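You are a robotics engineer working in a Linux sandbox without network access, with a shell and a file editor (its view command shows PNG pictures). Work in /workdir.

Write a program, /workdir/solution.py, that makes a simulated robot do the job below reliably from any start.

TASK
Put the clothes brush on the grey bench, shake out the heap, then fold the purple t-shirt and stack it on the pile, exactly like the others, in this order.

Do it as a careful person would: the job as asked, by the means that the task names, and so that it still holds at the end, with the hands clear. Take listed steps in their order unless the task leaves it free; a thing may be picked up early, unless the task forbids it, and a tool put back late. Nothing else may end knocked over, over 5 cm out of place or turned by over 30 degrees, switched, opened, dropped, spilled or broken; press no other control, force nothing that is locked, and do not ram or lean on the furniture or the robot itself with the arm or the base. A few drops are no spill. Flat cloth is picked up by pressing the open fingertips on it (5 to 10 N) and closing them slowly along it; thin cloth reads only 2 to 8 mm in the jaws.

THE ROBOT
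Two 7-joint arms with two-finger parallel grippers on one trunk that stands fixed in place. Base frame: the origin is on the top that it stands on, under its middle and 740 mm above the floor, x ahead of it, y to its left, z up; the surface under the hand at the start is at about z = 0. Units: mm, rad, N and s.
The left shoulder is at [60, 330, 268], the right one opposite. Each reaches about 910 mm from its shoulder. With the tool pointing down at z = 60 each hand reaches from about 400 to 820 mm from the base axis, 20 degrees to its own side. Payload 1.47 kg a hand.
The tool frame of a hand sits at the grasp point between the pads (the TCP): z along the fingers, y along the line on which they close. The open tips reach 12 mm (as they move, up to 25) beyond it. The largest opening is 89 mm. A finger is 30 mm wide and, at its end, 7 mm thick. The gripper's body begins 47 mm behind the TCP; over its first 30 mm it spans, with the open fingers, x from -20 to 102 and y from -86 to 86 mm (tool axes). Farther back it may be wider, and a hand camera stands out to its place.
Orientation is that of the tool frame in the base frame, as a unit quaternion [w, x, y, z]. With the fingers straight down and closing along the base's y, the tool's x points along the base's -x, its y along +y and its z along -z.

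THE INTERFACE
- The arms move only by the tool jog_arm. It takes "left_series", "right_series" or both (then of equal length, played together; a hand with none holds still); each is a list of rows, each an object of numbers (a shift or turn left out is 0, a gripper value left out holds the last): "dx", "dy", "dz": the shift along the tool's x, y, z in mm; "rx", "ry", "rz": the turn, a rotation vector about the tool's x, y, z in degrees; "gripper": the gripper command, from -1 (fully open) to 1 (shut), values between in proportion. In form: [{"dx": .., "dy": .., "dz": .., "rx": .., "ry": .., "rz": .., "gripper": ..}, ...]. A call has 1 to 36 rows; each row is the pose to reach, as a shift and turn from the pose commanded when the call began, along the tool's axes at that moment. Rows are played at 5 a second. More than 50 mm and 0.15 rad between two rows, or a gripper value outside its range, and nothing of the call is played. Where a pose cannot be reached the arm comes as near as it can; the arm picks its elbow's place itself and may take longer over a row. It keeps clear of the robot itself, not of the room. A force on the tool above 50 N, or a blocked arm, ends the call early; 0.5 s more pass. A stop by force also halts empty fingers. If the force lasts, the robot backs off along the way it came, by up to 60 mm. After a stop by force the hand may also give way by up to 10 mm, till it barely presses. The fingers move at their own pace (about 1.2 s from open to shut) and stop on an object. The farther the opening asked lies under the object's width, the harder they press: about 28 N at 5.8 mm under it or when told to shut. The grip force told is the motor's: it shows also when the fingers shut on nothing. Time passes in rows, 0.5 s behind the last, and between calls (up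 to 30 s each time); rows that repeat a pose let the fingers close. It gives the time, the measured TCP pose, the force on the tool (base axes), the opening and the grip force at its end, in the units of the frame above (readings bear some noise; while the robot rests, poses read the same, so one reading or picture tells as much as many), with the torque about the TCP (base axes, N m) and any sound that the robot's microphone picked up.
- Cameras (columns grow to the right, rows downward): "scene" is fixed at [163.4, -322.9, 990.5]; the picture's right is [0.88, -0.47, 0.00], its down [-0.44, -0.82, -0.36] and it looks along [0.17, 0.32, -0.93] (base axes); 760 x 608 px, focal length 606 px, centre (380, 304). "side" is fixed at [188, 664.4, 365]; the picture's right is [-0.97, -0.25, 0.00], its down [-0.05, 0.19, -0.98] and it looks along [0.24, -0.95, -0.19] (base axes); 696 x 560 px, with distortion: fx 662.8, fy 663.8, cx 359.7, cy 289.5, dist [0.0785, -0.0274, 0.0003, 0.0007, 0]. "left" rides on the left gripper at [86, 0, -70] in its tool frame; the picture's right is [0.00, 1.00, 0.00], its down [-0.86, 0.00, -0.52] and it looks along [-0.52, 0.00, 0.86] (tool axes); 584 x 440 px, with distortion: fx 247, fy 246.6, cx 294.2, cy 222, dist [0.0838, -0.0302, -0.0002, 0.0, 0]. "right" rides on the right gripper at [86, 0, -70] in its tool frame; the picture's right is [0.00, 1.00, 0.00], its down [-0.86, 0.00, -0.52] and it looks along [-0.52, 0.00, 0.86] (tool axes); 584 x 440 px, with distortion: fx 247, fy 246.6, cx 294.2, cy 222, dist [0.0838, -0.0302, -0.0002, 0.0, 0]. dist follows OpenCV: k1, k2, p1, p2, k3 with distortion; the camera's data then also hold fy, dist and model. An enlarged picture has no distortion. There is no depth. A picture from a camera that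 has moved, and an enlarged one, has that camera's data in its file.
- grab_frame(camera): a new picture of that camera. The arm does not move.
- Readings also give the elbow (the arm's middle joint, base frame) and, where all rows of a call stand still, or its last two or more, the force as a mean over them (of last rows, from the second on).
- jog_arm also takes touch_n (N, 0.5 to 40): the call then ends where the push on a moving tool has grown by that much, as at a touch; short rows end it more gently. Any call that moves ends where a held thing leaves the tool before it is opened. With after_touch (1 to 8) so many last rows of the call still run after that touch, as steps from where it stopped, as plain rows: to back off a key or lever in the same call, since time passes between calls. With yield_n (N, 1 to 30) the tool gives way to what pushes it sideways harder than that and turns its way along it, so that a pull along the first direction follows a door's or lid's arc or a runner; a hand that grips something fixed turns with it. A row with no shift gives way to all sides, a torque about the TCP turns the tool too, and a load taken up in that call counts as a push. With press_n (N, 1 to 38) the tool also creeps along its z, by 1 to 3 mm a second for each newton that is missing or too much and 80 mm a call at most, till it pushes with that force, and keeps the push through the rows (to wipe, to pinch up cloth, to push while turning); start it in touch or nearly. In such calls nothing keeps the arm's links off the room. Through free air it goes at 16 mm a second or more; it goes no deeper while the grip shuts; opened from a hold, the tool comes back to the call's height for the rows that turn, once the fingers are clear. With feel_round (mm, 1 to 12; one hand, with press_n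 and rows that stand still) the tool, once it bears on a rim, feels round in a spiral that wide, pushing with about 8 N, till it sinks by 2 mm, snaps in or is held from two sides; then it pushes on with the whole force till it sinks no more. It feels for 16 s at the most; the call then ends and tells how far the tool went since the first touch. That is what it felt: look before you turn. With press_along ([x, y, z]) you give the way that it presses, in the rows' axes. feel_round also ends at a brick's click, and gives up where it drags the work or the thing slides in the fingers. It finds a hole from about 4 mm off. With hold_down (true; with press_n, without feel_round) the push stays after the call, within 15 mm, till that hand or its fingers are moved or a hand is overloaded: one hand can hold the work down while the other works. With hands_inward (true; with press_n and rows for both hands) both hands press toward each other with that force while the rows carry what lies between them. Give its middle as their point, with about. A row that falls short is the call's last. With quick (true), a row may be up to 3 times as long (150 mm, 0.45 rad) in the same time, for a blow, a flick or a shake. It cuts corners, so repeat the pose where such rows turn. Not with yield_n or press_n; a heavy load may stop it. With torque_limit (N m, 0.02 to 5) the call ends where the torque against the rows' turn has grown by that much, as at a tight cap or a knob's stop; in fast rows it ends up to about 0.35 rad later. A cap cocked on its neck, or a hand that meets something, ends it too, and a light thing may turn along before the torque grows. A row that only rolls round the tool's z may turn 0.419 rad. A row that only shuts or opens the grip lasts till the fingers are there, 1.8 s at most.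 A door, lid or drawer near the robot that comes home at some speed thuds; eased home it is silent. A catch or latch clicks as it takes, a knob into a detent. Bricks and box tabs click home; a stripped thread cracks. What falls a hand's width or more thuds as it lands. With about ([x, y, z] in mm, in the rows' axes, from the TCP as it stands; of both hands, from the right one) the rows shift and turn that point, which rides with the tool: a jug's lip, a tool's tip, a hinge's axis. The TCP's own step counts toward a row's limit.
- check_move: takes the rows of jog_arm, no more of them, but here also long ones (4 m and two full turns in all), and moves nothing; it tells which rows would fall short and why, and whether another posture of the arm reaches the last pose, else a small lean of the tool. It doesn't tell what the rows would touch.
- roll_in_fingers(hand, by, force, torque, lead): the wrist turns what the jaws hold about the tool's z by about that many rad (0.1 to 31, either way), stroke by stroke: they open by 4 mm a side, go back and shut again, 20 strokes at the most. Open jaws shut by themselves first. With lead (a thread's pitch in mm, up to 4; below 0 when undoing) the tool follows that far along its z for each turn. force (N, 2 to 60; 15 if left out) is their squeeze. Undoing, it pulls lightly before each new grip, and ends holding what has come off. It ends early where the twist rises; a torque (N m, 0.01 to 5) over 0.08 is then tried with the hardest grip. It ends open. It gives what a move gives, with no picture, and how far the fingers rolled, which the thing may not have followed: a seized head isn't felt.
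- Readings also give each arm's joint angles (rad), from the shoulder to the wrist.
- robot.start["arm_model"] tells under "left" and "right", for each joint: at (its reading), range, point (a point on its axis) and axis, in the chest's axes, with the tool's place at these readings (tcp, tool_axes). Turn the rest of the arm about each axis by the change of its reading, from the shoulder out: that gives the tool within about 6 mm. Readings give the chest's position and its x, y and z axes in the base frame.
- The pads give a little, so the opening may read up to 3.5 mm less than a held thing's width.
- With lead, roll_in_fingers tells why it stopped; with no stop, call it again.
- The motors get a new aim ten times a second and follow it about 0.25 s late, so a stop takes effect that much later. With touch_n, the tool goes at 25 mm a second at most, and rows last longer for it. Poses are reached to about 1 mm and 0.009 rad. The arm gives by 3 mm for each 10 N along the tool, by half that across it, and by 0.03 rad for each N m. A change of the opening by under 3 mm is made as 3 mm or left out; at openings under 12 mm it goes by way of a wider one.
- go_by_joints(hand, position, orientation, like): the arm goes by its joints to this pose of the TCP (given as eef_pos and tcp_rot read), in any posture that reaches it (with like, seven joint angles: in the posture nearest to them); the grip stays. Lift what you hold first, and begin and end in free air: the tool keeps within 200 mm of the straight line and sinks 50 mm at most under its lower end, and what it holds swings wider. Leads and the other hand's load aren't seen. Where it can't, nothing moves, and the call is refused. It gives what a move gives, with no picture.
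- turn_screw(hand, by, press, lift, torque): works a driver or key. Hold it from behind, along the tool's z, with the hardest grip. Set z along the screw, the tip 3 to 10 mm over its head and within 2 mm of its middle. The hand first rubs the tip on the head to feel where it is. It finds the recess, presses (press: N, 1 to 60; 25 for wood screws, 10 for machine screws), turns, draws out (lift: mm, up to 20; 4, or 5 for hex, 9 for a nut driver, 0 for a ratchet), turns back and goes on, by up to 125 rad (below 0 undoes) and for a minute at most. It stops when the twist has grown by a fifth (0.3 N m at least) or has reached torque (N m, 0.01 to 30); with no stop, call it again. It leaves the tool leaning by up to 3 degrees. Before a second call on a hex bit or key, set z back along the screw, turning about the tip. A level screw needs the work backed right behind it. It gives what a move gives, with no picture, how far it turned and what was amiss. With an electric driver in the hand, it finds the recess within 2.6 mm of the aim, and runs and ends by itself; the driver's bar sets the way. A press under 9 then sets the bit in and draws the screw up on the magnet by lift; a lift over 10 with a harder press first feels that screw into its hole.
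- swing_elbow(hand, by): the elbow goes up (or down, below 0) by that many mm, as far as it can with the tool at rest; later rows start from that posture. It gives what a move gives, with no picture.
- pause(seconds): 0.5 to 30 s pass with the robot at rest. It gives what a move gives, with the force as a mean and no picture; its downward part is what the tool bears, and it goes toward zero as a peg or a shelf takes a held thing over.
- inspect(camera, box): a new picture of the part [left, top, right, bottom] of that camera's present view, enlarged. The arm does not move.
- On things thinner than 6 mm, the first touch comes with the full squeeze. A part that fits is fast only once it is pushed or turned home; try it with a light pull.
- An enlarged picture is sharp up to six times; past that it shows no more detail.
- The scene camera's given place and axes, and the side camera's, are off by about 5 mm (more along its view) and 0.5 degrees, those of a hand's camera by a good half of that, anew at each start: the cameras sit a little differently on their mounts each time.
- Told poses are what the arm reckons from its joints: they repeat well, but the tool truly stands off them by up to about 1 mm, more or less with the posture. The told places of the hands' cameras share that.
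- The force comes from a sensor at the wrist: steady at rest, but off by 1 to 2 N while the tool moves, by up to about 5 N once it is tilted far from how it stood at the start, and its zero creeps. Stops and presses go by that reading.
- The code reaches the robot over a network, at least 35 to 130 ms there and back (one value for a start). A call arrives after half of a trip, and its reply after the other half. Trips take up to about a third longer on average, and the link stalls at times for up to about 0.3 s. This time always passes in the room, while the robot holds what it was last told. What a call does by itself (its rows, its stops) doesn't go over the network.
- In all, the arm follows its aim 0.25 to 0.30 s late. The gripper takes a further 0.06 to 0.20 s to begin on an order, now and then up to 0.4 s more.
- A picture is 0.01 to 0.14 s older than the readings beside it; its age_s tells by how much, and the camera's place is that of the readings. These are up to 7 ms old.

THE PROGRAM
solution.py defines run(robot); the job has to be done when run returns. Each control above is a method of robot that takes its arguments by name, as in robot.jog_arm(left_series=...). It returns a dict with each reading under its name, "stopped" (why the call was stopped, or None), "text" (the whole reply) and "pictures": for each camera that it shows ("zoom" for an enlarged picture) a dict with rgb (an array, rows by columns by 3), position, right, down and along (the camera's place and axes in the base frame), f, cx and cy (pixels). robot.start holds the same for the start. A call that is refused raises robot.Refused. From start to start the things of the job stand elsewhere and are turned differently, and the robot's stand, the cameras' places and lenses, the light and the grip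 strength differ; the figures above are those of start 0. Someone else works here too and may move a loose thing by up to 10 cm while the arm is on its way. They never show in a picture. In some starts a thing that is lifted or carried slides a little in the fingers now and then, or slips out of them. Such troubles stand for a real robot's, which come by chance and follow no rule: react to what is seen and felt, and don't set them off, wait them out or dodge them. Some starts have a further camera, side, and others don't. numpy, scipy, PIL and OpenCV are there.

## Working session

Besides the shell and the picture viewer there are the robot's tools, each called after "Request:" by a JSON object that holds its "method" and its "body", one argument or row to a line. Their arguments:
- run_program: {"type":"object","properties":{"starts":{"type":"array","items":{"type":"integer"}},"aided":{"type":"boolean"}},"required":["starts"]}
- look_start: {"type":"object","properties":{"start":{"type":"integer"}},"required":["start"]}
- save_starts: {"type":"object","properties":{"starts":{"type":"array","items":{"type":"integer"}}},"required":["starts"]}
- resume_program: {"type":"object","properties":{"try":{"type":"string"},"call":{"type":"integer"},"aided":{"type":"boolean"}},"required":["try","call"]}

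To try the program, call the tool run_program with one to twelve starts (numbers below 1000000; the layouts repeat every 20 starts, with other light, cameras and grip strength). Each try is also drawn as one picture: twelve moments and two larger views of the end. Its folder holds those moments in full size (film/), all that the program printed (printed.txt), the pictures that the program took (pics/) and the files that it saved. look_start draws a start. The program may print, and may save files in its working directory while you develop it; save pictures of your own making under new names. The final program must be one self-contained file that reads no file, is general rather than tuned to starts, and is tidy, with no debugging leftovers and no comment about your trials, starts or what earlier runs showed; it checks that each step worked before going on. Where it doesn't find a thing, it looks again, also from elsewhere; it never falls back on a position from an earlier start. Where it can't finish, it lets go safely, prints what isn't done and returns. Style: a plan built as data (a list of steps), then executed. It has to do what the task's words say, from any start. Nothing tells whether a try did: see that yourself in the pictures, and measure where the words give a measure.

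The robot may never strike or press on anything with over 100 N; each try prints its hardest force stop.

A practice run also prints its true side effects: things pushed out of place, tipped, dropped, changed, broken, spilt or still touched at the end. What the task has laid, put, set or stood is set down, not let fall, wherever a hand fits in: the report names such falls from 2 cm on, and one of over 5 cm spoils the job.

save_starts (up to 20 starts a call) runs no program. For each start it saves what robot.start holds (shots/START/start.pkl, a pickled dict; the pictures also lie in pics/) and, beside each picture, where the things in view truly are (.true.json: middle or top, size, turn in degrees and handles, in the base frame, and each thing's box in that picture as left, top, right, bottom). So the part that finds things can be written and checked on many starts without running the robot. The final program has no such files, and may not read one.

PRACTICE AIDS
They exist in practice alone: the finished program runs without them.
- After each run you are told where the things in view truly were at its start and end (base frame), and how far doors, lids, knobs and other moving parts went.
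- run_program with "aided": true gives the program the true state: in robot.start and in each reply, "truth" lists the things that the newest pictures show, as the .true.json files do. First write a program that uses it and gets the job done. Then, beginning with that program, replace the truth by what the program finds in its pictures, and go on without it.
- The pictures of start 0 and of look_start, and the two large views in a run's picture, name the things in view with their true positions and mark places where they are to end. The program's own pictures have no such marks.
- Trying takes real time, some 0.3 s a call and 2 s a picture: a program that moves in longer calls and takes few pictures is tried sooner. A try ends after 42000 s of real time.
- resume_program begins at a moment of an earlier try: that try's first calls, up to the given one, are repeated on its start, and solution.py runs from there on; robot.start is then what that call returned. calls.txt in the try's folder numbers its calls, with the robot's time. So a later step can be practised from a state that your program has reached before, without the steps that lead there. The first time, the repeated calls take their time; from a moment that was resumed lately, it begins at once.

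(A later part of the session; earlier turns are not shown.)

```bash
cd /workdir; cat dev/p1.py
```

```text
"""Put the clothes brush on the bench, shake out the purple t-shirt, fold it and stack it on the pile.

All lengths are mm and all angles degrees, in the robot's base frame.
"""
import itertools
import math
from dataclasses import dataclass

import cv2
import numpy as np
from scipy.spatial import cKDTree
from scipy.spatial.transform import Rotation, Slerp


class Trouble(Exception):
    """A step did not work."""


# ---------------------------------------------------------------- plane geometry

def direction(angle):
    return np.array([math.cos(math.radians(angle)), math.sin(math.radians(angle))])


def bearing(vector):
    vector = np.asarray(vector)
    return np.degrees(np.arctan2(vector[..., 1], vector[..., 0]))


def length(vector):
    return np.linalg.norm(vector, axis=-1)


def wrap(angle, about=0.0, period=360.0):
    return about + (angle - about + period / 2) % period - period / 2


def turned(points, angle):
    c, s = direction(angle)
    return np.asarray(points) @ np.array([[c, s], [-s, c]])


@dataclass
class Box:
    """A rectangle seen from above; size[0] is measured along its angle."""
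    middle: np.ndarray
    size: tuple
    angle: float

    def at(self, along, across=0.0):
        return self.middle + turned([along, across], self.angle)

    def local(self, points):
        return turned(np.asarray(points) - self.middle, -self.angle)

    def corners(self):
        return np.array([self.at(a * self.size[0] / 2, b * self.size[1] / 2)
                         for a, b in ((1, 1), (1, -1), (-1, -1), (-1, 1))])

    def distance(self, points):
        """How far points lie outside the rectangle; below zero inside it."""
        beyond = np.abs(self.local(points)) - np.array(self.size) / 2
        return length(np.maximum(beyond, 0)) + np.minimum(beyond.max(axis=-1), 0)


# ---------------------------------------------------------------- the arms and the room
# A pose is [x, y, z, heading, lean, opening] of the point between the fingertips. The heading is
# the side on which the hand camera stands, so the jaws close across it. The lean tips the fingers
# away from the shoulder, which lengthens the reach and draws the camera back from the wall.

HANDS = ("left", "right")
SIDE = {"left": 1, "right": -1}
SHOULDER = {hand: np.array([60.0, 330.0 * SIDE[hand], 268.0]) for hand in HANDS}
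TIP = 22.0                      # fingertips beyond the TCP
WIDE_OPEN = 89.0
WRIST_BACK, WRIST_IN, WRIST_REACH = 269.0, 76.0, 632.0
ROLL_RANGE = 140.0              # heading to either side of the arm's own direction
HULL = np.array([               # balls around the hand: tool x, y, z from the fingertips, and radius
    [0, 0, -20, 18], [0, 58, -85, 30], [0, -58, -85, 30], [86, 0, -92, 27], [0, 0, -160, 52], [0, 0, -285, 62]])
FINGERS_DOWN = Rotation.from_euler("x", 180, degrees=True)
BENCH_SIZE = (780.0, 1380.0)
SHELF_DEPTH, SHELF_HEIGHT = 300.0, 695.0
FAST, STEADY, SLOW = 110.0, 48.0, 25.0      # mm a row
JAW_STEP = 11.0                             # mm of opening a row


def outward(hand, position):
    return bearing(np.asarray(position)[..., :2] - SHOULDER[hand][:2])


def orientation(hand, poses):
    out = outward(hand, poses)
    angles = np.stack([out, -poses[..., 4], poses[..., 3] - out], axis=-1)
    return Rotation.from_euler("ZYZ", angles, degrees=True) * FINGERS_DOWN


def heading_along(hand, position, axis):
    """Of the two headings along an axis, the one that rolls the wrist less."""
    return float(wrap(axis, outward(hand, position) + 10, 180))


@dataclass
class Room:
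    """The edges of the bench. Walls stand behind it and to its right, and a shelf hangs over it."""
    near: float
    back: float
    right: float
    left: float

    def margin(self, hand, poses):
        """The least of what is left of the arm's reach and of the hand's distance from the room."""
        lean = np.radians(poses[:, 4])
        out = length(poses[:, :2] - SHOULDER[hand][:2]) - WRIST_BACK * np.sin(lean) - WRIST_IN * np.cos(lean)
        up = poses[:, 2] - SHOULDER[hand][2] + WRIST_BACK * np.cos(lean) - WRIST_IN * np.sin(lean)
        x, y, z = (poses[:, :3, None] + orientation(hand, poses).as_matrix() @ HULL[:, :3].T).transpose(1, 0, 2)
        shelf = np.maximum(self.back - SHELF_DEPTH - x, SHELF_HEIGHT - z)
        clear = np.minimum.reduce([self.back - 8 - x, y - self.right - 8, shelf]) - HULL[:, 3]
        return np.minimum(WRIST_REACH - np.hypot(out, up), clear.min(axis=1))

    def lean(self, hand, poses):
        """For each pose the least lean that fits, its own at least, and the margin there."""
        poses = np.atleast_2d(np.asarray(poses, float))
        leans = np.arange(0.0, 91.0, 2.0)
        trial = np.repeat(poses, len(leans), axis=0)
        trial[:, 4] = np.maximum(trial[:, 4], np.tile(leans, len(poses)))
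        margin = self.margin(hand, trial).reshape(len(poses), -1)
        best = np.argmax(np.minimum(margin, 0), axis=1)
        return np.maximum(poses[:, 4], leans[best]), margin[np.arange(len(poses)), best]

    def strain(self, hand, place, heading, z=5.0):
        """How awkward it is to set both fingertips down at a place; infinite where they can't be."""
        lean, margin = (value[0] for value in self.lean(hand, [*place, z, heading, 0]))
        roll = wrap(heading - outward(hand, place))
        slant = abs(lean * math.sin(math.radians(roll)))
        crowded = (length(place - SHOULDER[hand][:2]) < 180 or length(place) < 130
                   or min(length(place - SHOULDER[other][:2]) for other in HANDS) < 160)
        if margin < 0 or crowded or lean > 44 or slant > 9 or abs(roll) > ROLL_RANGE:
            return math.inf
        return lean + 2 * slant


def changed(values, names, change):
    """A copy of a vector with the named entries of a waypoint put in."""
    values = values.copy()
    for name, index in names.items():
        if name in change:
            values[index] = change[name]
    return values


class Arms:
    """Moves the hands through waypoints. A waypoint is a dict of the values that change."""
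    POSE = {"place": slice(0, 2), "z": 2, "heading": 3, "lean": 4, "opening": 5}
    BAR = {"place": slice(0, 2), "z": slice(2, 4), "angle": 4, "width": 5, "opening": 6}

    def __init__(self, robot):
        self.robot = robot
        self.now = robot.start
        self.room = None
        self.opening = dict.fromkeys(HANDS, WIDE_OPEN)
        self.holding = set()

    def tcp(self, hand):
        w, x, y, z = self.now[hand + "_tcp_rot"]
        return np.array(self.now[hand + "_eef_pos"], float), Rotation.from_quat([x, y, z, w])

    def gap(self, hand):
        return self.now[hand + "_finger_gap"]

    def pose(self, hand):
        position, turn = self.tcp(hand)
        fingers = turn.apply([0, 0, 1])
        tip = position + TIP * fingers
        out = outward(hand, tip)
        lean = math.degrees(math.atan2(fingers[:2] @ direction(out), -fingers[2]))
        upright = Rotation.from_euler("YZ", [lean, -out], degrees=True) * turn
        return np.array([*tip, out + bearing(upright.apply([1, 0, 0])), lean, self.opening[hand]])

    def bar(self):
        """Both hands as the ends of a bar: middle, both heights, angle from right to left, width, opening."""
        left, right = self.pose("left"), self.pose("right")
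        span = left[:3] - right[:3]
        return np.array([*(left[:2] + right[:2]) / 2, left[2], right[2], wrap(bearing(span), 90), length(span), left[5]])

    def unwind(self, hand, pose):
        """Go to a pose with the elbow up and the wrist in the middle of its range."""
        pose = np.array(pose, float)
        turn = orientation(hand, pose)
        self.now = self.robot.go_by_joints(
            hand=hand, position=(pose[:3] - turn.apply([0, 0, TIP])).tolist(),
            orientation=np.roll(turn.as_quat(), 1).tolist(), like=[0, -0.2, 0, 1.9, 0, 1.4, 0])

    def move(self, paths, speed=FAST, **options):
        """Play a list of waypoints for each hand named in paths."""
        here = {hand: self.pose(hand) for hand in paths}
        legs = []
        for step in itertools.zip_longest(*paths.values(), fillvalue={}):
            goal = {hand: changed(here[hand], self.POSE, {"lean": 0, **change}) for hand, change in zip(paths, step)}
            legs.append(({hand: np.linspace(here[hand], goal[hand], 24) for hand in paths},
                         min(change.get("speed", speed) for change in step)))
            here = goal
        return self.play(legs, **options)

    def carry(self, path, speed=STEADY, **options):
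        """Play waypoints of the bar between the hands; the hands turn with it."""
        first = here = self.bar()
        start = {hand: self.pose(hand) for hand in HANDS}
        legs = []
        for change in path:
            goal = changed(here, self.BAR, change)
            bars = np.linspace(here, goal, 24)
            level = np.sqrt(np.maximum(bars[:, 5] ** 2 - (bars[:, 2] - bars[:, 3]) ** 2, 1))
            half = np.array([direction(angle) for angle in bars[:, 4]]) * level[:, None] / 2
            leg = {}
            for index, hand in enumerate(HANDS):
                place = bars[:, :2] + SIDE[hand] * half
                out = outward(hand, place)
                heading = np.clip(start[hand][3] + bars[:, 4] - first[4], out - ROLL_RANGE, out + ROLL_RANGE)
                lean = np.linspace(0 if legs else start[hand][4], 0, len(bars))
                leg[hand] = np.column_stack([place, bars[:, 2 + index], heading, lean, bars[:, 6]])
            legs.append((leg, change.get("speed", speed)))
            here = goal
        return self.play(legs, **options)

    def rows(self, legs):
        """Cut legs, each a dense run of poses with a speed, into rows of TCP position, turn and opening."""
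        last = {hand: (*self.tcp(hand), self.opening[hand]) for hand in legs[0][0]}
        rows = []
        for leg, speed in legs:
            tracks, cost = {}, 1e-4
            for hand, poses in leg.items():
                poses = poses.copy()
                poses[:, 4] = self.room.lean(hand, poses)[0]
                turns = Rotation.concatenate([last[hand][1], orientation(hand, poses[1:])])
                positions = np.vstack([last[hand][0], poses[1:, :3] - turns[1:].apply([0, 0, TIP])])
                swing = (turns[:-1].inv() * turns[1:]).magnitude() / (0.3 if speed > STEADY else 0.135)
                cost = np.maximum(cost, np.maximum(length(np.diff(positions, axis=0)) / speed, swing))
                tracks[hand] = positions, turns, last[hand][2], poses[-1, 5]
            spent = np.concatenate([[0], np.cumsum(cost)])
            count = math.ceil(max(spent[-1], *(abs(goal - start) / JAW_STEP - 0.5 for *_, start, goal in tracks.values())))
            for number, mark in enumerate(np.linspace(0, spent[-1], count + 1)[1:], 1):
                for hand, (positions, turns, start, goal) in tracks.items():
                    done = JAW_STEP * (number + 0.5) >= abs(goal - start)
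                    last[hand] = (np.array([np.interp(mark, spent, axis) for axis in positions.T]), Slerp(spent, turns)(mark),
                                  goal if done else start + math.copysign(JAW_STEP * (number + 0.2), goal - start))
                rows.append(dict(last))
        return rows

    def send(self, rows, options):
        series = {}
        for hand in rows[0]:
            origin, turn = self.tcp(hand)
            series[hand + "_series"] = [
                dict(zip(("dx", "dy", "dz", "rx", "ry", "rz", "gripper"),
                         map(float, [*turn.inv().apply(position - origin), *(turn.inv() * goal).as_rotvec(degrees=True),
                                     1 - 2 * opening / WIDE_OPEN])))
                for position, goal, opening in (row[hand] for row in rows)]
        self.now = self.robot.jog_arm(**series, **options)

    def play(self, legs, **options):
        """Run the legs and check the outcome. Returns whether a wanted touch ended them early."""
        rows = self.rows(legs)
        if max(speed for _, speed in legs) > STEADY:
            options["quick"] = True
        goal = rows[-1]
        for hand, (_, _, opening) in goal.items():
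            self.opening[hand] = opening
            if opening > 0:
                self.holding.discard(hand)
        restarts = 3
        while rows:
            batch, rows = rows[:36], rows[36:]
            self.send(batch, options)
            if any(self.gap(hand) < 0.8 for hand in self.holding):
                raise Trouble("what was held slipped out of the fingers")
            why = self.now["stopped"]
            if why and "left the tool" in why and restarts:
                restarts -= 1
                if "press_n" not in options:
                    away = [sum(length(row[hand][0] - self.tcp(hand)[0]) for hand in row) for row in batch]
                    rows = batch[int(np.argmin(away)):] + rows
            elif why and "touch_n" in options:
                return True
            elif why:
                raise Trouble(f"the arm was stopped: {why}")
        if "press_n" not in options and any(length(goal[hand][0] - self.tcp(hand)[0]) > 20 for hand in goal):
            raise Trouble("a hand did not get to its place")
        return False
```

```bash
cd /workdir; cat dev/p2.py
```

```text
# ---------------------------------------------------------------- seeing
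# The hand cameras' pictures are laid onto a level plane: row and column of that map are x and y.

CELL = 2.5
MAP_ORIGIN = np.array([-200.0, -1100.0])
MAP = np.stack(np.meshgrid(np.arange(MAP_ORIGIN[0], 850, CELL), np.arange(MAP_ORIGIN[1], 950, CELL), indexing="ij"), -1)
COLOURS = {                     # log(red / green) and log(blue / green), less those of the bench
    "bench": (0.01, -0.01), "shirt": (0.13, 0.48), "pile": (0.39, 0.22), "tray": (-0.38, 0.29),
    "board": (0.24, -0.39), "brush": (0.36, -0.32), "rag": (0.75, -1.05)}
FINGER_IN_PICTURE = np.array([  # one open finger and half the gripper, in focal lengths from the middle
    [0.55, 0.14], [0.37, 0.14], [0.32, 0.40], [0.48, 0.74], [0.0, 0.74], [0.0, 1.0], [1.3, 1.0], [1.25, 0.84], [0.93, 0.55]])


def disc(diameter):
    size = 2 * round(diameter / CELL / 2) + 1
    return cv2.getStructuringElement(cv2.MORPH_ELLIPSE, (size, size))


def opened(mask, diameter):
    return cv2.morphologyEx(mask.astype(np.uint8), cv2.MORPH_OPEN, disc(diameter)) > 0


def closed(mask, diameter):
    return cv2.morphologyEx(mask.astype(np.uint8), cv2.MORPH_CLOSE, disc(diameter)) > 0


def grown(mask, by):
    return cv2.dilate(mask.astype(np.uint8), disc(2 * by)) > 0


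def area(mask):
    return np.count_nonzero(mask) * CELL ** 2


def to_cells(points):
    """Places as the (column, row) pairs that OpenCV draws with."""
    return np.round((np.asarray(points) - MAP_ORIGIN) / CELL)[..., ::-1].astype(np.int32)


def value_at(layer, points):
    cells = np.clip(to_cells(points), 0, [layer.shape[1] - 1, layer.shape[0] - 1])
    return layer[cells[..., 1], cells[..., 0]]


def filled(outline):
    return cv2.fillPoly(np.zeros(MAP.shape[:2], np.uint8), [to_cells(outline)], 1) > 0


def outlines(mask):
    """The outer outlines of a mask's patches, the largest first."""
    found, _ = cv2.findContours(mask.astype(np.uint8), cv2.RETR_EXTERNAL, cv2.CHAIN_APPROX_NONE)
    return [MAP_ORIGIN + CELL * line[:, 0, ::-1] for line in sorted(found, key=cv2.contourArea, reverse=True)]


def box_round(points, near_angle=None):
    """The rectangle that fits an outline best, along its longer side or the side nearest a given angle."""
    def spread(angle):
        local = turned(points, -angle)
        low, high = np.percentile(local, [4, 96], axis=0)
        return np.minimum(np.abs(np.minimum(local - low, high - local).min(axis=1)), 12).mean(), angle, low, high
    _, angle, low, high = min((spread(angle) for angle in np.arange(-45, 45, 0.5)), key=lambda fit: fit[0])
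    middle, size = turned((low + high) / 2, angle), high - low
    crosswise = size[1] > size[0] if near_angle is None else abs(wrap(angle - near_angle, 0, 180)) > 45
    if crosswise:
        angle, size = angle + 90, size[::-1]
    return Box(middle, tuple(size), wrap(angle, near_angle or 0.0, 180))


def project(picture, points):
    """The pixels of points in a picture, and their place in focal lengths from its middle."""
    offset = (points - picture["position"]).astype(np.float32)
    depth = np.maximum(offset @ np.float32(picture["along"]), 1)
    x, y = offset @ np.float32(picture["right"]) / depth, offset @ np.float32(picture["down"]) / depth
    k1, k2 = picture.get("dist", (0, 0))[:2]
    square = np.minimum(x * x + y * y, 2.6)
    scale = 1 + k1 * square + k2 * square * square
    return (np.float32(picture["cx"] + picture["f"] * scale * x),
            np.float32(picture["cy"] + picture.get("fy", picture["f"]) * scale * y))


class View:
    """Hand camera pictures seen from above, as if everything lay at one height."""

    def __init__(self, pictures, z):
        points = np.dstack([MAP, np.full(MAP.shape[:2], z)])
        layers, weights = [], []
        for picture in pictures:
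            u, v = project(picture, points)
            colour = np.log(cv2.GaussianBlur(picture["rgb"].astype(np.float32), (0, 0), 0.7) + 2)
            layer = cv2.remap(colour, u, v, cv2.INTER_LINEAR)
            free = cv2.remap(self.unmasked(picture), u, v, cv2.INTER_NEAREST) > 0
            free &= ~self.behind(picture.get("links", ()), np.asarray(picture["position"]), z)
            weight = free / length(points - picture["position"])
            layers.append(layer - self.bench_colour(layer[weight > 0.8 * weight.max()]))
            weights.append(weight)
        best = np.argmax(weights, axis=0)
        colour = np.take_along_axis(np.array(layers), best[None, :, :, None], axis=0)[0]
        self.seen = np.max(weights, axis=0) > 0
        self.light = colour[..., 1]
        self.tint = colour[..., [0, 2]] - colour[..., [1]]
        self.kind = np.argmin([self.unlike(np.float32(tint)) for tint in COLOURS.values()], axis=0)

    def unlike(self, tint):
        """The distance from a colour, which a camera may show somewhat paler or stronger."""
        strength = np.clip(self.tint @ tint / (tint @ tint), 0.8, 1.3)
        return length(self.tint - strength[..., None] * tint)

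    @staticmethod
    def unmasked(picture):
        free = np.ones(picture["rgb"].shape[:2], np.uint8)
        for side in (1, -1):
            corners = FINGER_IN_PICTURE * [side, 1] * picture["f"] + [picture["cx"], picture["cy"]]
            cv2.fillPoly(free, [corners.astype(np.int32)], 0)
        return free

    @staticmethod
    def behind(links, eye, z):
        """Where the arms' links, given as points along them, hide the plane."""
        hidden = np.zeros(MAP.shape[:2], np.uint8)
        for point in links:
            if point[2] < eye[2] - 60:
                scale = (eye[2] - z) / (eye[2] - point[2])
                centre = eye[:2] + scale * (point[:2] - eye[:2])
                cv2.circle(hidden, to_cells(centre).tolist(), round(55 * scale / CELL), 1, -1)
        return hidden > 0

    @staticmethod
    def bench_colour(samples):
        """The bench is the commonest grey among the brighter samples."""
        samples = samples[samples[:, 1] > np.percentile(samples[:, 1], 25)][::5]
        tint = samples[:, [0, 2]] - samples[:, [1]]
        grey = np.array([0.02, -0.08])
        for radius in (0.22, 0.14, 0.08):
            distance = length(tint - grey)
            near = distance <= max(radius, np.percentile(distance, 3))
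            grey = np.median(tint[near], axis=0)
        return np.median(samples[near, 1]) + np.float32([grey[0], 0, grey[1]])

    def mask(self, colour, room=None):
        mask = self.seen & (self.kind == list(COLOURS).index(colour))
        if room:
            mask &= (MAP[..., 0] < room.back + 15) & (MAP[..., 1] > room.right) & (MAP[..., 1] < room.left + 40)
            mask &= MAP[..., 0] > room.near - 40
        return mask


def find_room(view):
    """The bench ends in a dark seam at the back wall, and in a change of colour at either side."""
    x, y = MAP[:, 0, 0], MAP[0, :, 1]
    ahead = np.abs(y) < 330
    rows = np.nonzero((x > 560) & (view.seen[:, ahead].mean(axis=1) > 0.7))[0]
    back = x[rows[np.argmin([np.median(view.light[row, ahead & view.seen[row]]) for row in rows])]] - 10
    band = (x > back - 260) & (x < back - 40)
    layers = cv2.GaussianBlur(np.dstack([view.light, view.tint]), (0, 0), 1.5)
    slope = (np.gradient(layers, axis=1) * ~grown(~view.seen, 12)[..., None])[band].mean(axis=0)
    edge = length(slope) * (np.abs(y - 20) > 250)
    trials = np.arange(-400, 250, CELL)
    score = sum(np.interp(trials + side * BENCH_SIZE[1] / 2, y, edge, 0, 0) for side in (1, -1))
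    middle = trials[np.argmax(score)]
    return Room(back - BENCH_SIZE[0], back, middle - BENCH_SIZE[1] / 2, middle + BENCH_SIZE[1] / 2)


def find_box(view, room, colour, size, tolerance):
    """The patch of a colour whose rectangle is most like the given size, or None."""
    mask = opened(closed(view.mask(colour, room), 8), min(28, size[1] / 2))
    boxes = []
    for line in outlines(mask)[:4]:
        if len(line) * CELL > size[0]:
            boxes.append(box_round(line[~value_at(grown(~view.seen, 6), line)] if len(line) > 200 else line))
    best = min(boxes, key=lambda box: np.abs(np.subtract(box.size, size)).max(), default=None)
    return best if best and np.abs(np.subtract(best.size, size)).max() < tolerance else None
```

```bash
cd /workdir; cat dev/p3.py
```

```text
# ---------------------------------------------------------------- the shirt
# Places on the shirt are (down from the back of the neck, out from its middle line).

HALF_PATTERN = np.array([(-5, 0), (-17, 72), (2, 90), (44, 203), (154, 367), (276, 285), (255, 243), (652, 240)], float)
PATTERN = np.vstack([HALF_PATTERN, HALF_PATTERN[:0:-1] * [1, -1]])
LANDMARKS = {                   # where to pinch, the way into the cloth there, and how far off a hold may be
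    "hem": ((623, 211), -135, 85), "shoulder": ((66, 190), -22, 85), "sleeve": ((170, 332), -78, 110)}
FOLD_ENDS = np.array([(46.0, 140.0), (626.0, 140.0)])       # a side fold's ends: shoulder and hem
PRINT = Box(np.array([208.0, 0.0]), (120.0, 220.0), 0.0)
STEP = 8.0                      # between the points of an outline


def along_outline(line, smooth=0.0):
    """Even points along a closed line, and their outward normals."""
    ring = np.vstack([line, line[:1]])
    run = np.concatenate([[0], np.cumsum(length(np.diff(ring, axis=0)))])
    marks = np.arange(0, run[-1], STEP)

    def at(shift):
        return np.column_stack([np.interp(marks + shift, run, axis, period=run[-1]) for axis in ring.T])
    tangent = at(5 + smooth) - at(-5 - smooth)
    winding = np.sign(cv2.contourArea(line.astype(np.float32), True))
    return at(0), turned(tangent / np.maximum(length(tangent), 1e-6)[:, None], -90 * winding)


def depth_map(mask):
    """The distance from a mask's edge: above zero inside it, below zero outside."""
    inside, outside = (cv2.distanceTransform(part.astype(np.uint8), cv2.DIST_L2, 5) for part in (mask, ~mask))
    return CELL * (inside - outside)


SEAM, SEAM_NORMALS = along_outline(PATTERN)
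PATTERN_DEPTH = depth_map(filled(PATTERN))
FABRIC = MAP[::8, ::8][PATTERN_DEPTH[::8, ::8] > 0]
FABRIC_CELL = (8 * CELL) ** 2


@dataclass
class Placement:
    """Where the flat pattern lies; sign is -1 for a part that lies turned over."""
    origin: np.ndarray
    angle: float
    sign: int = 1

    def turn(self, vectors):
        return turned(np.asarray(vectors) * [1, self.sign], self.angle)

    def place(self, points):
        return self.origin + self.turn(points)

    def on_shirt(self, places):
        return turned(np.asarray(places) - self.origin, -self.angle) * [1, self.sign]


@dataclass
class Hold:
    """How the shirt was last laid: the ends of the held line, as it would lie with no slack."""
    ends: np.ndarray
    trail: np.ndarray           # from that line toward the rest of the shirt
    slack: float                # how far short of that line the hands let go

    def depth(self, places):
        return (np.asarray(places) - self.ends[0]) @ self.trail

    def mirrored(self, places):
        return places - 2 * self.depth(places)[..., None] * self.trail

    def flap(self, main):
        """The placement of what hung on the other side of the line."""
        return Placement(self.mirrored(main.origin), 2 * bearing(self.trail) + 180 - main.angle, -main.sign)


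class Shirt:
    """The shirt as a view shows it."""

    def __init__(self, view, room):
        lines = outlines(closed(opened(view.mask("shirt", room), 6), 12))
        if not lines or area(filled(lines[0])) < 6000:
            raise Trouble("the purple t-shirt is not in sight")
        self.view = view
        self.mask = filled(lines[0])
        self.depth = depth_map(self.mask)
        self.points = MAP[::2, ::2][self.mask[::2, ::2]]
        edge, normals = along_outline(lines[0], smooth=4)
        true_edge = ~value_at(grown(~view.seen, 10), edge)
        self.hidden = STEP * np.count_nonzero(~true_edge)
        self.edge, self.normals = edge[true_edge], normals[true_edge]
        self.tree = cKDTree(np.hstack([self.edge, 25 * self.normals]))

    def tip(self, toward):
        """The farthest point in a direction, the way into the cloth from there, and the area around it."""
        reach = self.points @ toward
        tip = self.points[reach > reach.max() - 4].mean(axis=0)
        near = self.points[length(self.points - tip) < 60]
        return tip, bearing(near.mean(axis=0) - tip), len(near) * (2 * CELL) ** 2

    def inside(self, place, depth):
        """The point nearest to a place that lies so deep within the outline."""
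        deep = self.points[value_at(self.depth, self.points) >= min(depth, self.depth.max() - 5)]
        return deep[np.argmin(length(deep - place))]

    def printed(self):
        """The places of the dark print, which is on the front."""
        light = cv2.GaussianBlur(self.view.light, (0, 0), 1.0)
        around = cv2.morphologyEx(np.where(self.mask, light, -9).astype(np.float32), cv2.MORPH_CLOSE, disc(70))
        dark = (around - light > 0.35) & (self.view.tint[..., 1] < 0.8 * np.median(self.view.tint[self.mask, 1]))
        return MAP[opened(dark & (self.depth > 5) & self.view.seen, 18)]

    def gaps(self, placement):
        """How far each point of the pattern's edge is from a like piece of outline, and from which."""
        return self.tree.query(np.hstack([placement.place(SEAM), 25 * placement.turn(SEAM_NORMALS)]))

    def settle(self, placement, weights, scales=(30, 22, 16, 12, 10, 10)):
        """Draw the weighted part of the pattern's edge onto the outline."""
        for scale in scales:
            gap, index = self.gaps(placement)
            weight = weights * np.exp(-(gap / scale) ** 2 / 2)
            points, normals = placement.place(SEAM), self.normals[index]
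            centre = np.average(points, axis=0, weights=weights + 1e-9)
            slopes = np.column_stack([normals, (turned(points - centre, 90) * normals).sum(axis=1) / 200])
            errors = ((self.edge[index] - points) * normals).sum(axis=1)
            shift = np.linalg.solve((slopes.T * weight) @ slopes + np.eye(3), (slopes.T * weight) @ errors)
            angle = math.degrees(shift[2] / 200)
            placement = Placement(centre + shift[:2] + turned(placement.origin - centre, angle),
                                  placement.angle + angle, placement.sign)
        return placement

    def guesses(self, count=48):
        """Placements for which many pieces of the outline vote."""
        found = []
        for angle in range(0, 360, 4):
            outer, inner = np.nonzero(self.normals @ turned(SEAM_NORMALS, angle).T > 0.96)
            origins = self.edge[outer] - turned(SEAM, angle)[inner]
            votes, xs, ys = np.histogram2d(*origins.T, bins=[np.arange(-400, 1200, 12), np.arange(-1200, 1400, 12)])
            votes = cv2.GaussianBlur(votes, (0, 0), 1.0)
            rows, columns = np.nonzero(votes == cv2.dilate(votes, np.ones((7, 7))))
            for peak in np.argsort(-votes[rows, columns])[:4]:
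                found.append((votes[rows[peak], columns[peak]], Placement(np.array([xs[rows[peak]], ys[columns[peak]]]) + 6.0, angle)))
        chosen = []
        for _, guess in sorted(found, key=lambda item: -item[0]):
            if len(chosen) < count and all(length(guess.place(FOLD_ENDS) - other.place(FOLD_ENDS)).max() > 60 for other in chosen):
                chosen.append(guess)
        return chosen


class Fit:
    """The pattern, folded along the line by which it was held, laid over the shirt's outline."""

    def __init__(self, shirt, hold, guess):
        self.shirt, self.hold = shirt, hold
        self.main = shirt.settle(guess, self.flat(guess))
        self.flap = shirt.settle(hold.flap(self.main), self.flat(hold.flap(self.main)), scales=(25, 18, 12, 10))
        self.held = self.main.on_shirt(hold.ends)
        matched = np.zeros(len(shirt.edge))
        missing, covered = 0.0, np.zeros(len(shirt.points[::16]), bool)
        for part in (self.main, self.flap):
            gap, index = shirt.gaps(part)
            np.maximum.at(matched, index, self.flat(part) * np.exp(-(gap / 9) ** 2 / 2))
            fabric = part.place(FABRIC)
            fabric = fabric[(hold.depth(fabric) > hold.slack + 30) & value_at(shirt.view.seen, fabric)]
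            missing += np.clip(-value_at(shirt.depth, fabric) / 25, 0, 1).sum() * FABRIC_CELL
            covered |= value_at(PATTERN_DEPTH, part.on_shirt(shirt.points[::16])) > -12
        extra = np.count_nonzero(~covered & (hold.depth(shirt.points[::16]) > 2 * hold.slack + 30)) * FABRIC_CELL
        inset = value_at(PATTERN_DEPTH, self.held)
        astray = np.maximum(np.abs(inset - 20) - 35, 0).sum()
        self.score = STEP * matched.sum() - (missing + extra) / 80 - 3 * astray

    @classmethod
    def best(cls, shirt, hold):
        return max((cls(shirt, hold, guess) for guess in shirt.guesses()), key=lambda fit: fit.score)

    def flat(self, part):
        """Which points of the pattern's edge lie clear of the held line in this part."""
        return (self.hold.depth(part.place(SEAM)) > self.hold.slack + 15).astype(float)

    def locate(self, point, spread=130):
        """The placement around a point of the shirt, if the outline bears it out there."""
        part = self.main if self.hold.depth(self.main.place(point)) > 0 else self.flap
        away = length(SEAM - point)
        local = self.shirt.settle(part, self.flat(part) * np.exp(-(away / spread) ** 2 / 2))
        borne_out = np.mean(self.shirt.gaps(local)[0][away < 80] < 15) > 0.55
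        return local if borne_out and value_at(self.shirt.depth, local.place(point)) > 10 else None

    def spots(self):
        """The landmarks that can be pinched: (name, side) -> place, way into the cloth, and doubt."""
        spots = {}
        for (name, (point, inward, tolerance)), side in itertools.product(LANDMARKS.items(), (1, -1)):
            point = np.multiply(point, [1, side])
            off = length(self.held - point)
            if off.min() < tolerance:
                end = self.hold.ends[np.argmin(off)] + self.hold.slack * self.hold.trail
                place = self.shirt.inside(end, 16)
                near = self.shirt.points[length(self.shirt.points - place) < 70]
                spots[name, side] = place, bearing(near.mean(axis=0) - place), off.min() / 100
            elif local := self.locate(point):
                other = self.flap if local.sign == self.main.sign else self.main
                overlap = value_at(PATTERN_DEPTH, other.on_shirt(local.place(point))) > -10
                spots[name, side] = local.place(point), bearing(local.turn(direction(inward * side))), 1.0 * overlap
        return spots

    def free_side(self):
        """The side of the shirt away from the held line, if that line runs down the other side."""
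        side = -np.sign(self.held[:, 1].mean())
        lengthwise = abs(self.hold.trail @ direction(self.main.angle)) < 0.4
        return side if lengthwise and -side * self.held[:, 1].mean() > 90 else None

    def fold_ends(self):
        """The shoulder and hem ends of the free side's fold line, if the shirt lies spread."""
        if not self.free_side():
            return None
        points = FOLD_ENDS * [1, self.free_side()]
        parts = [self.locate(point, spread=170) for point in points]
        if not all(parts):
            return None
        ends = np.array([part.place(point) for part, point in zip(parts, points)])
        return ends if -45 < length(ends[1] - ends[0]) - length(points[1] - points[0]) < 30 else None

    def face_up(self):
        return np.count_nonzero(PRINT.distance(self.main.on_shirt(self.shirt.printed())) < 20) * CELL ** 2 > 450
```

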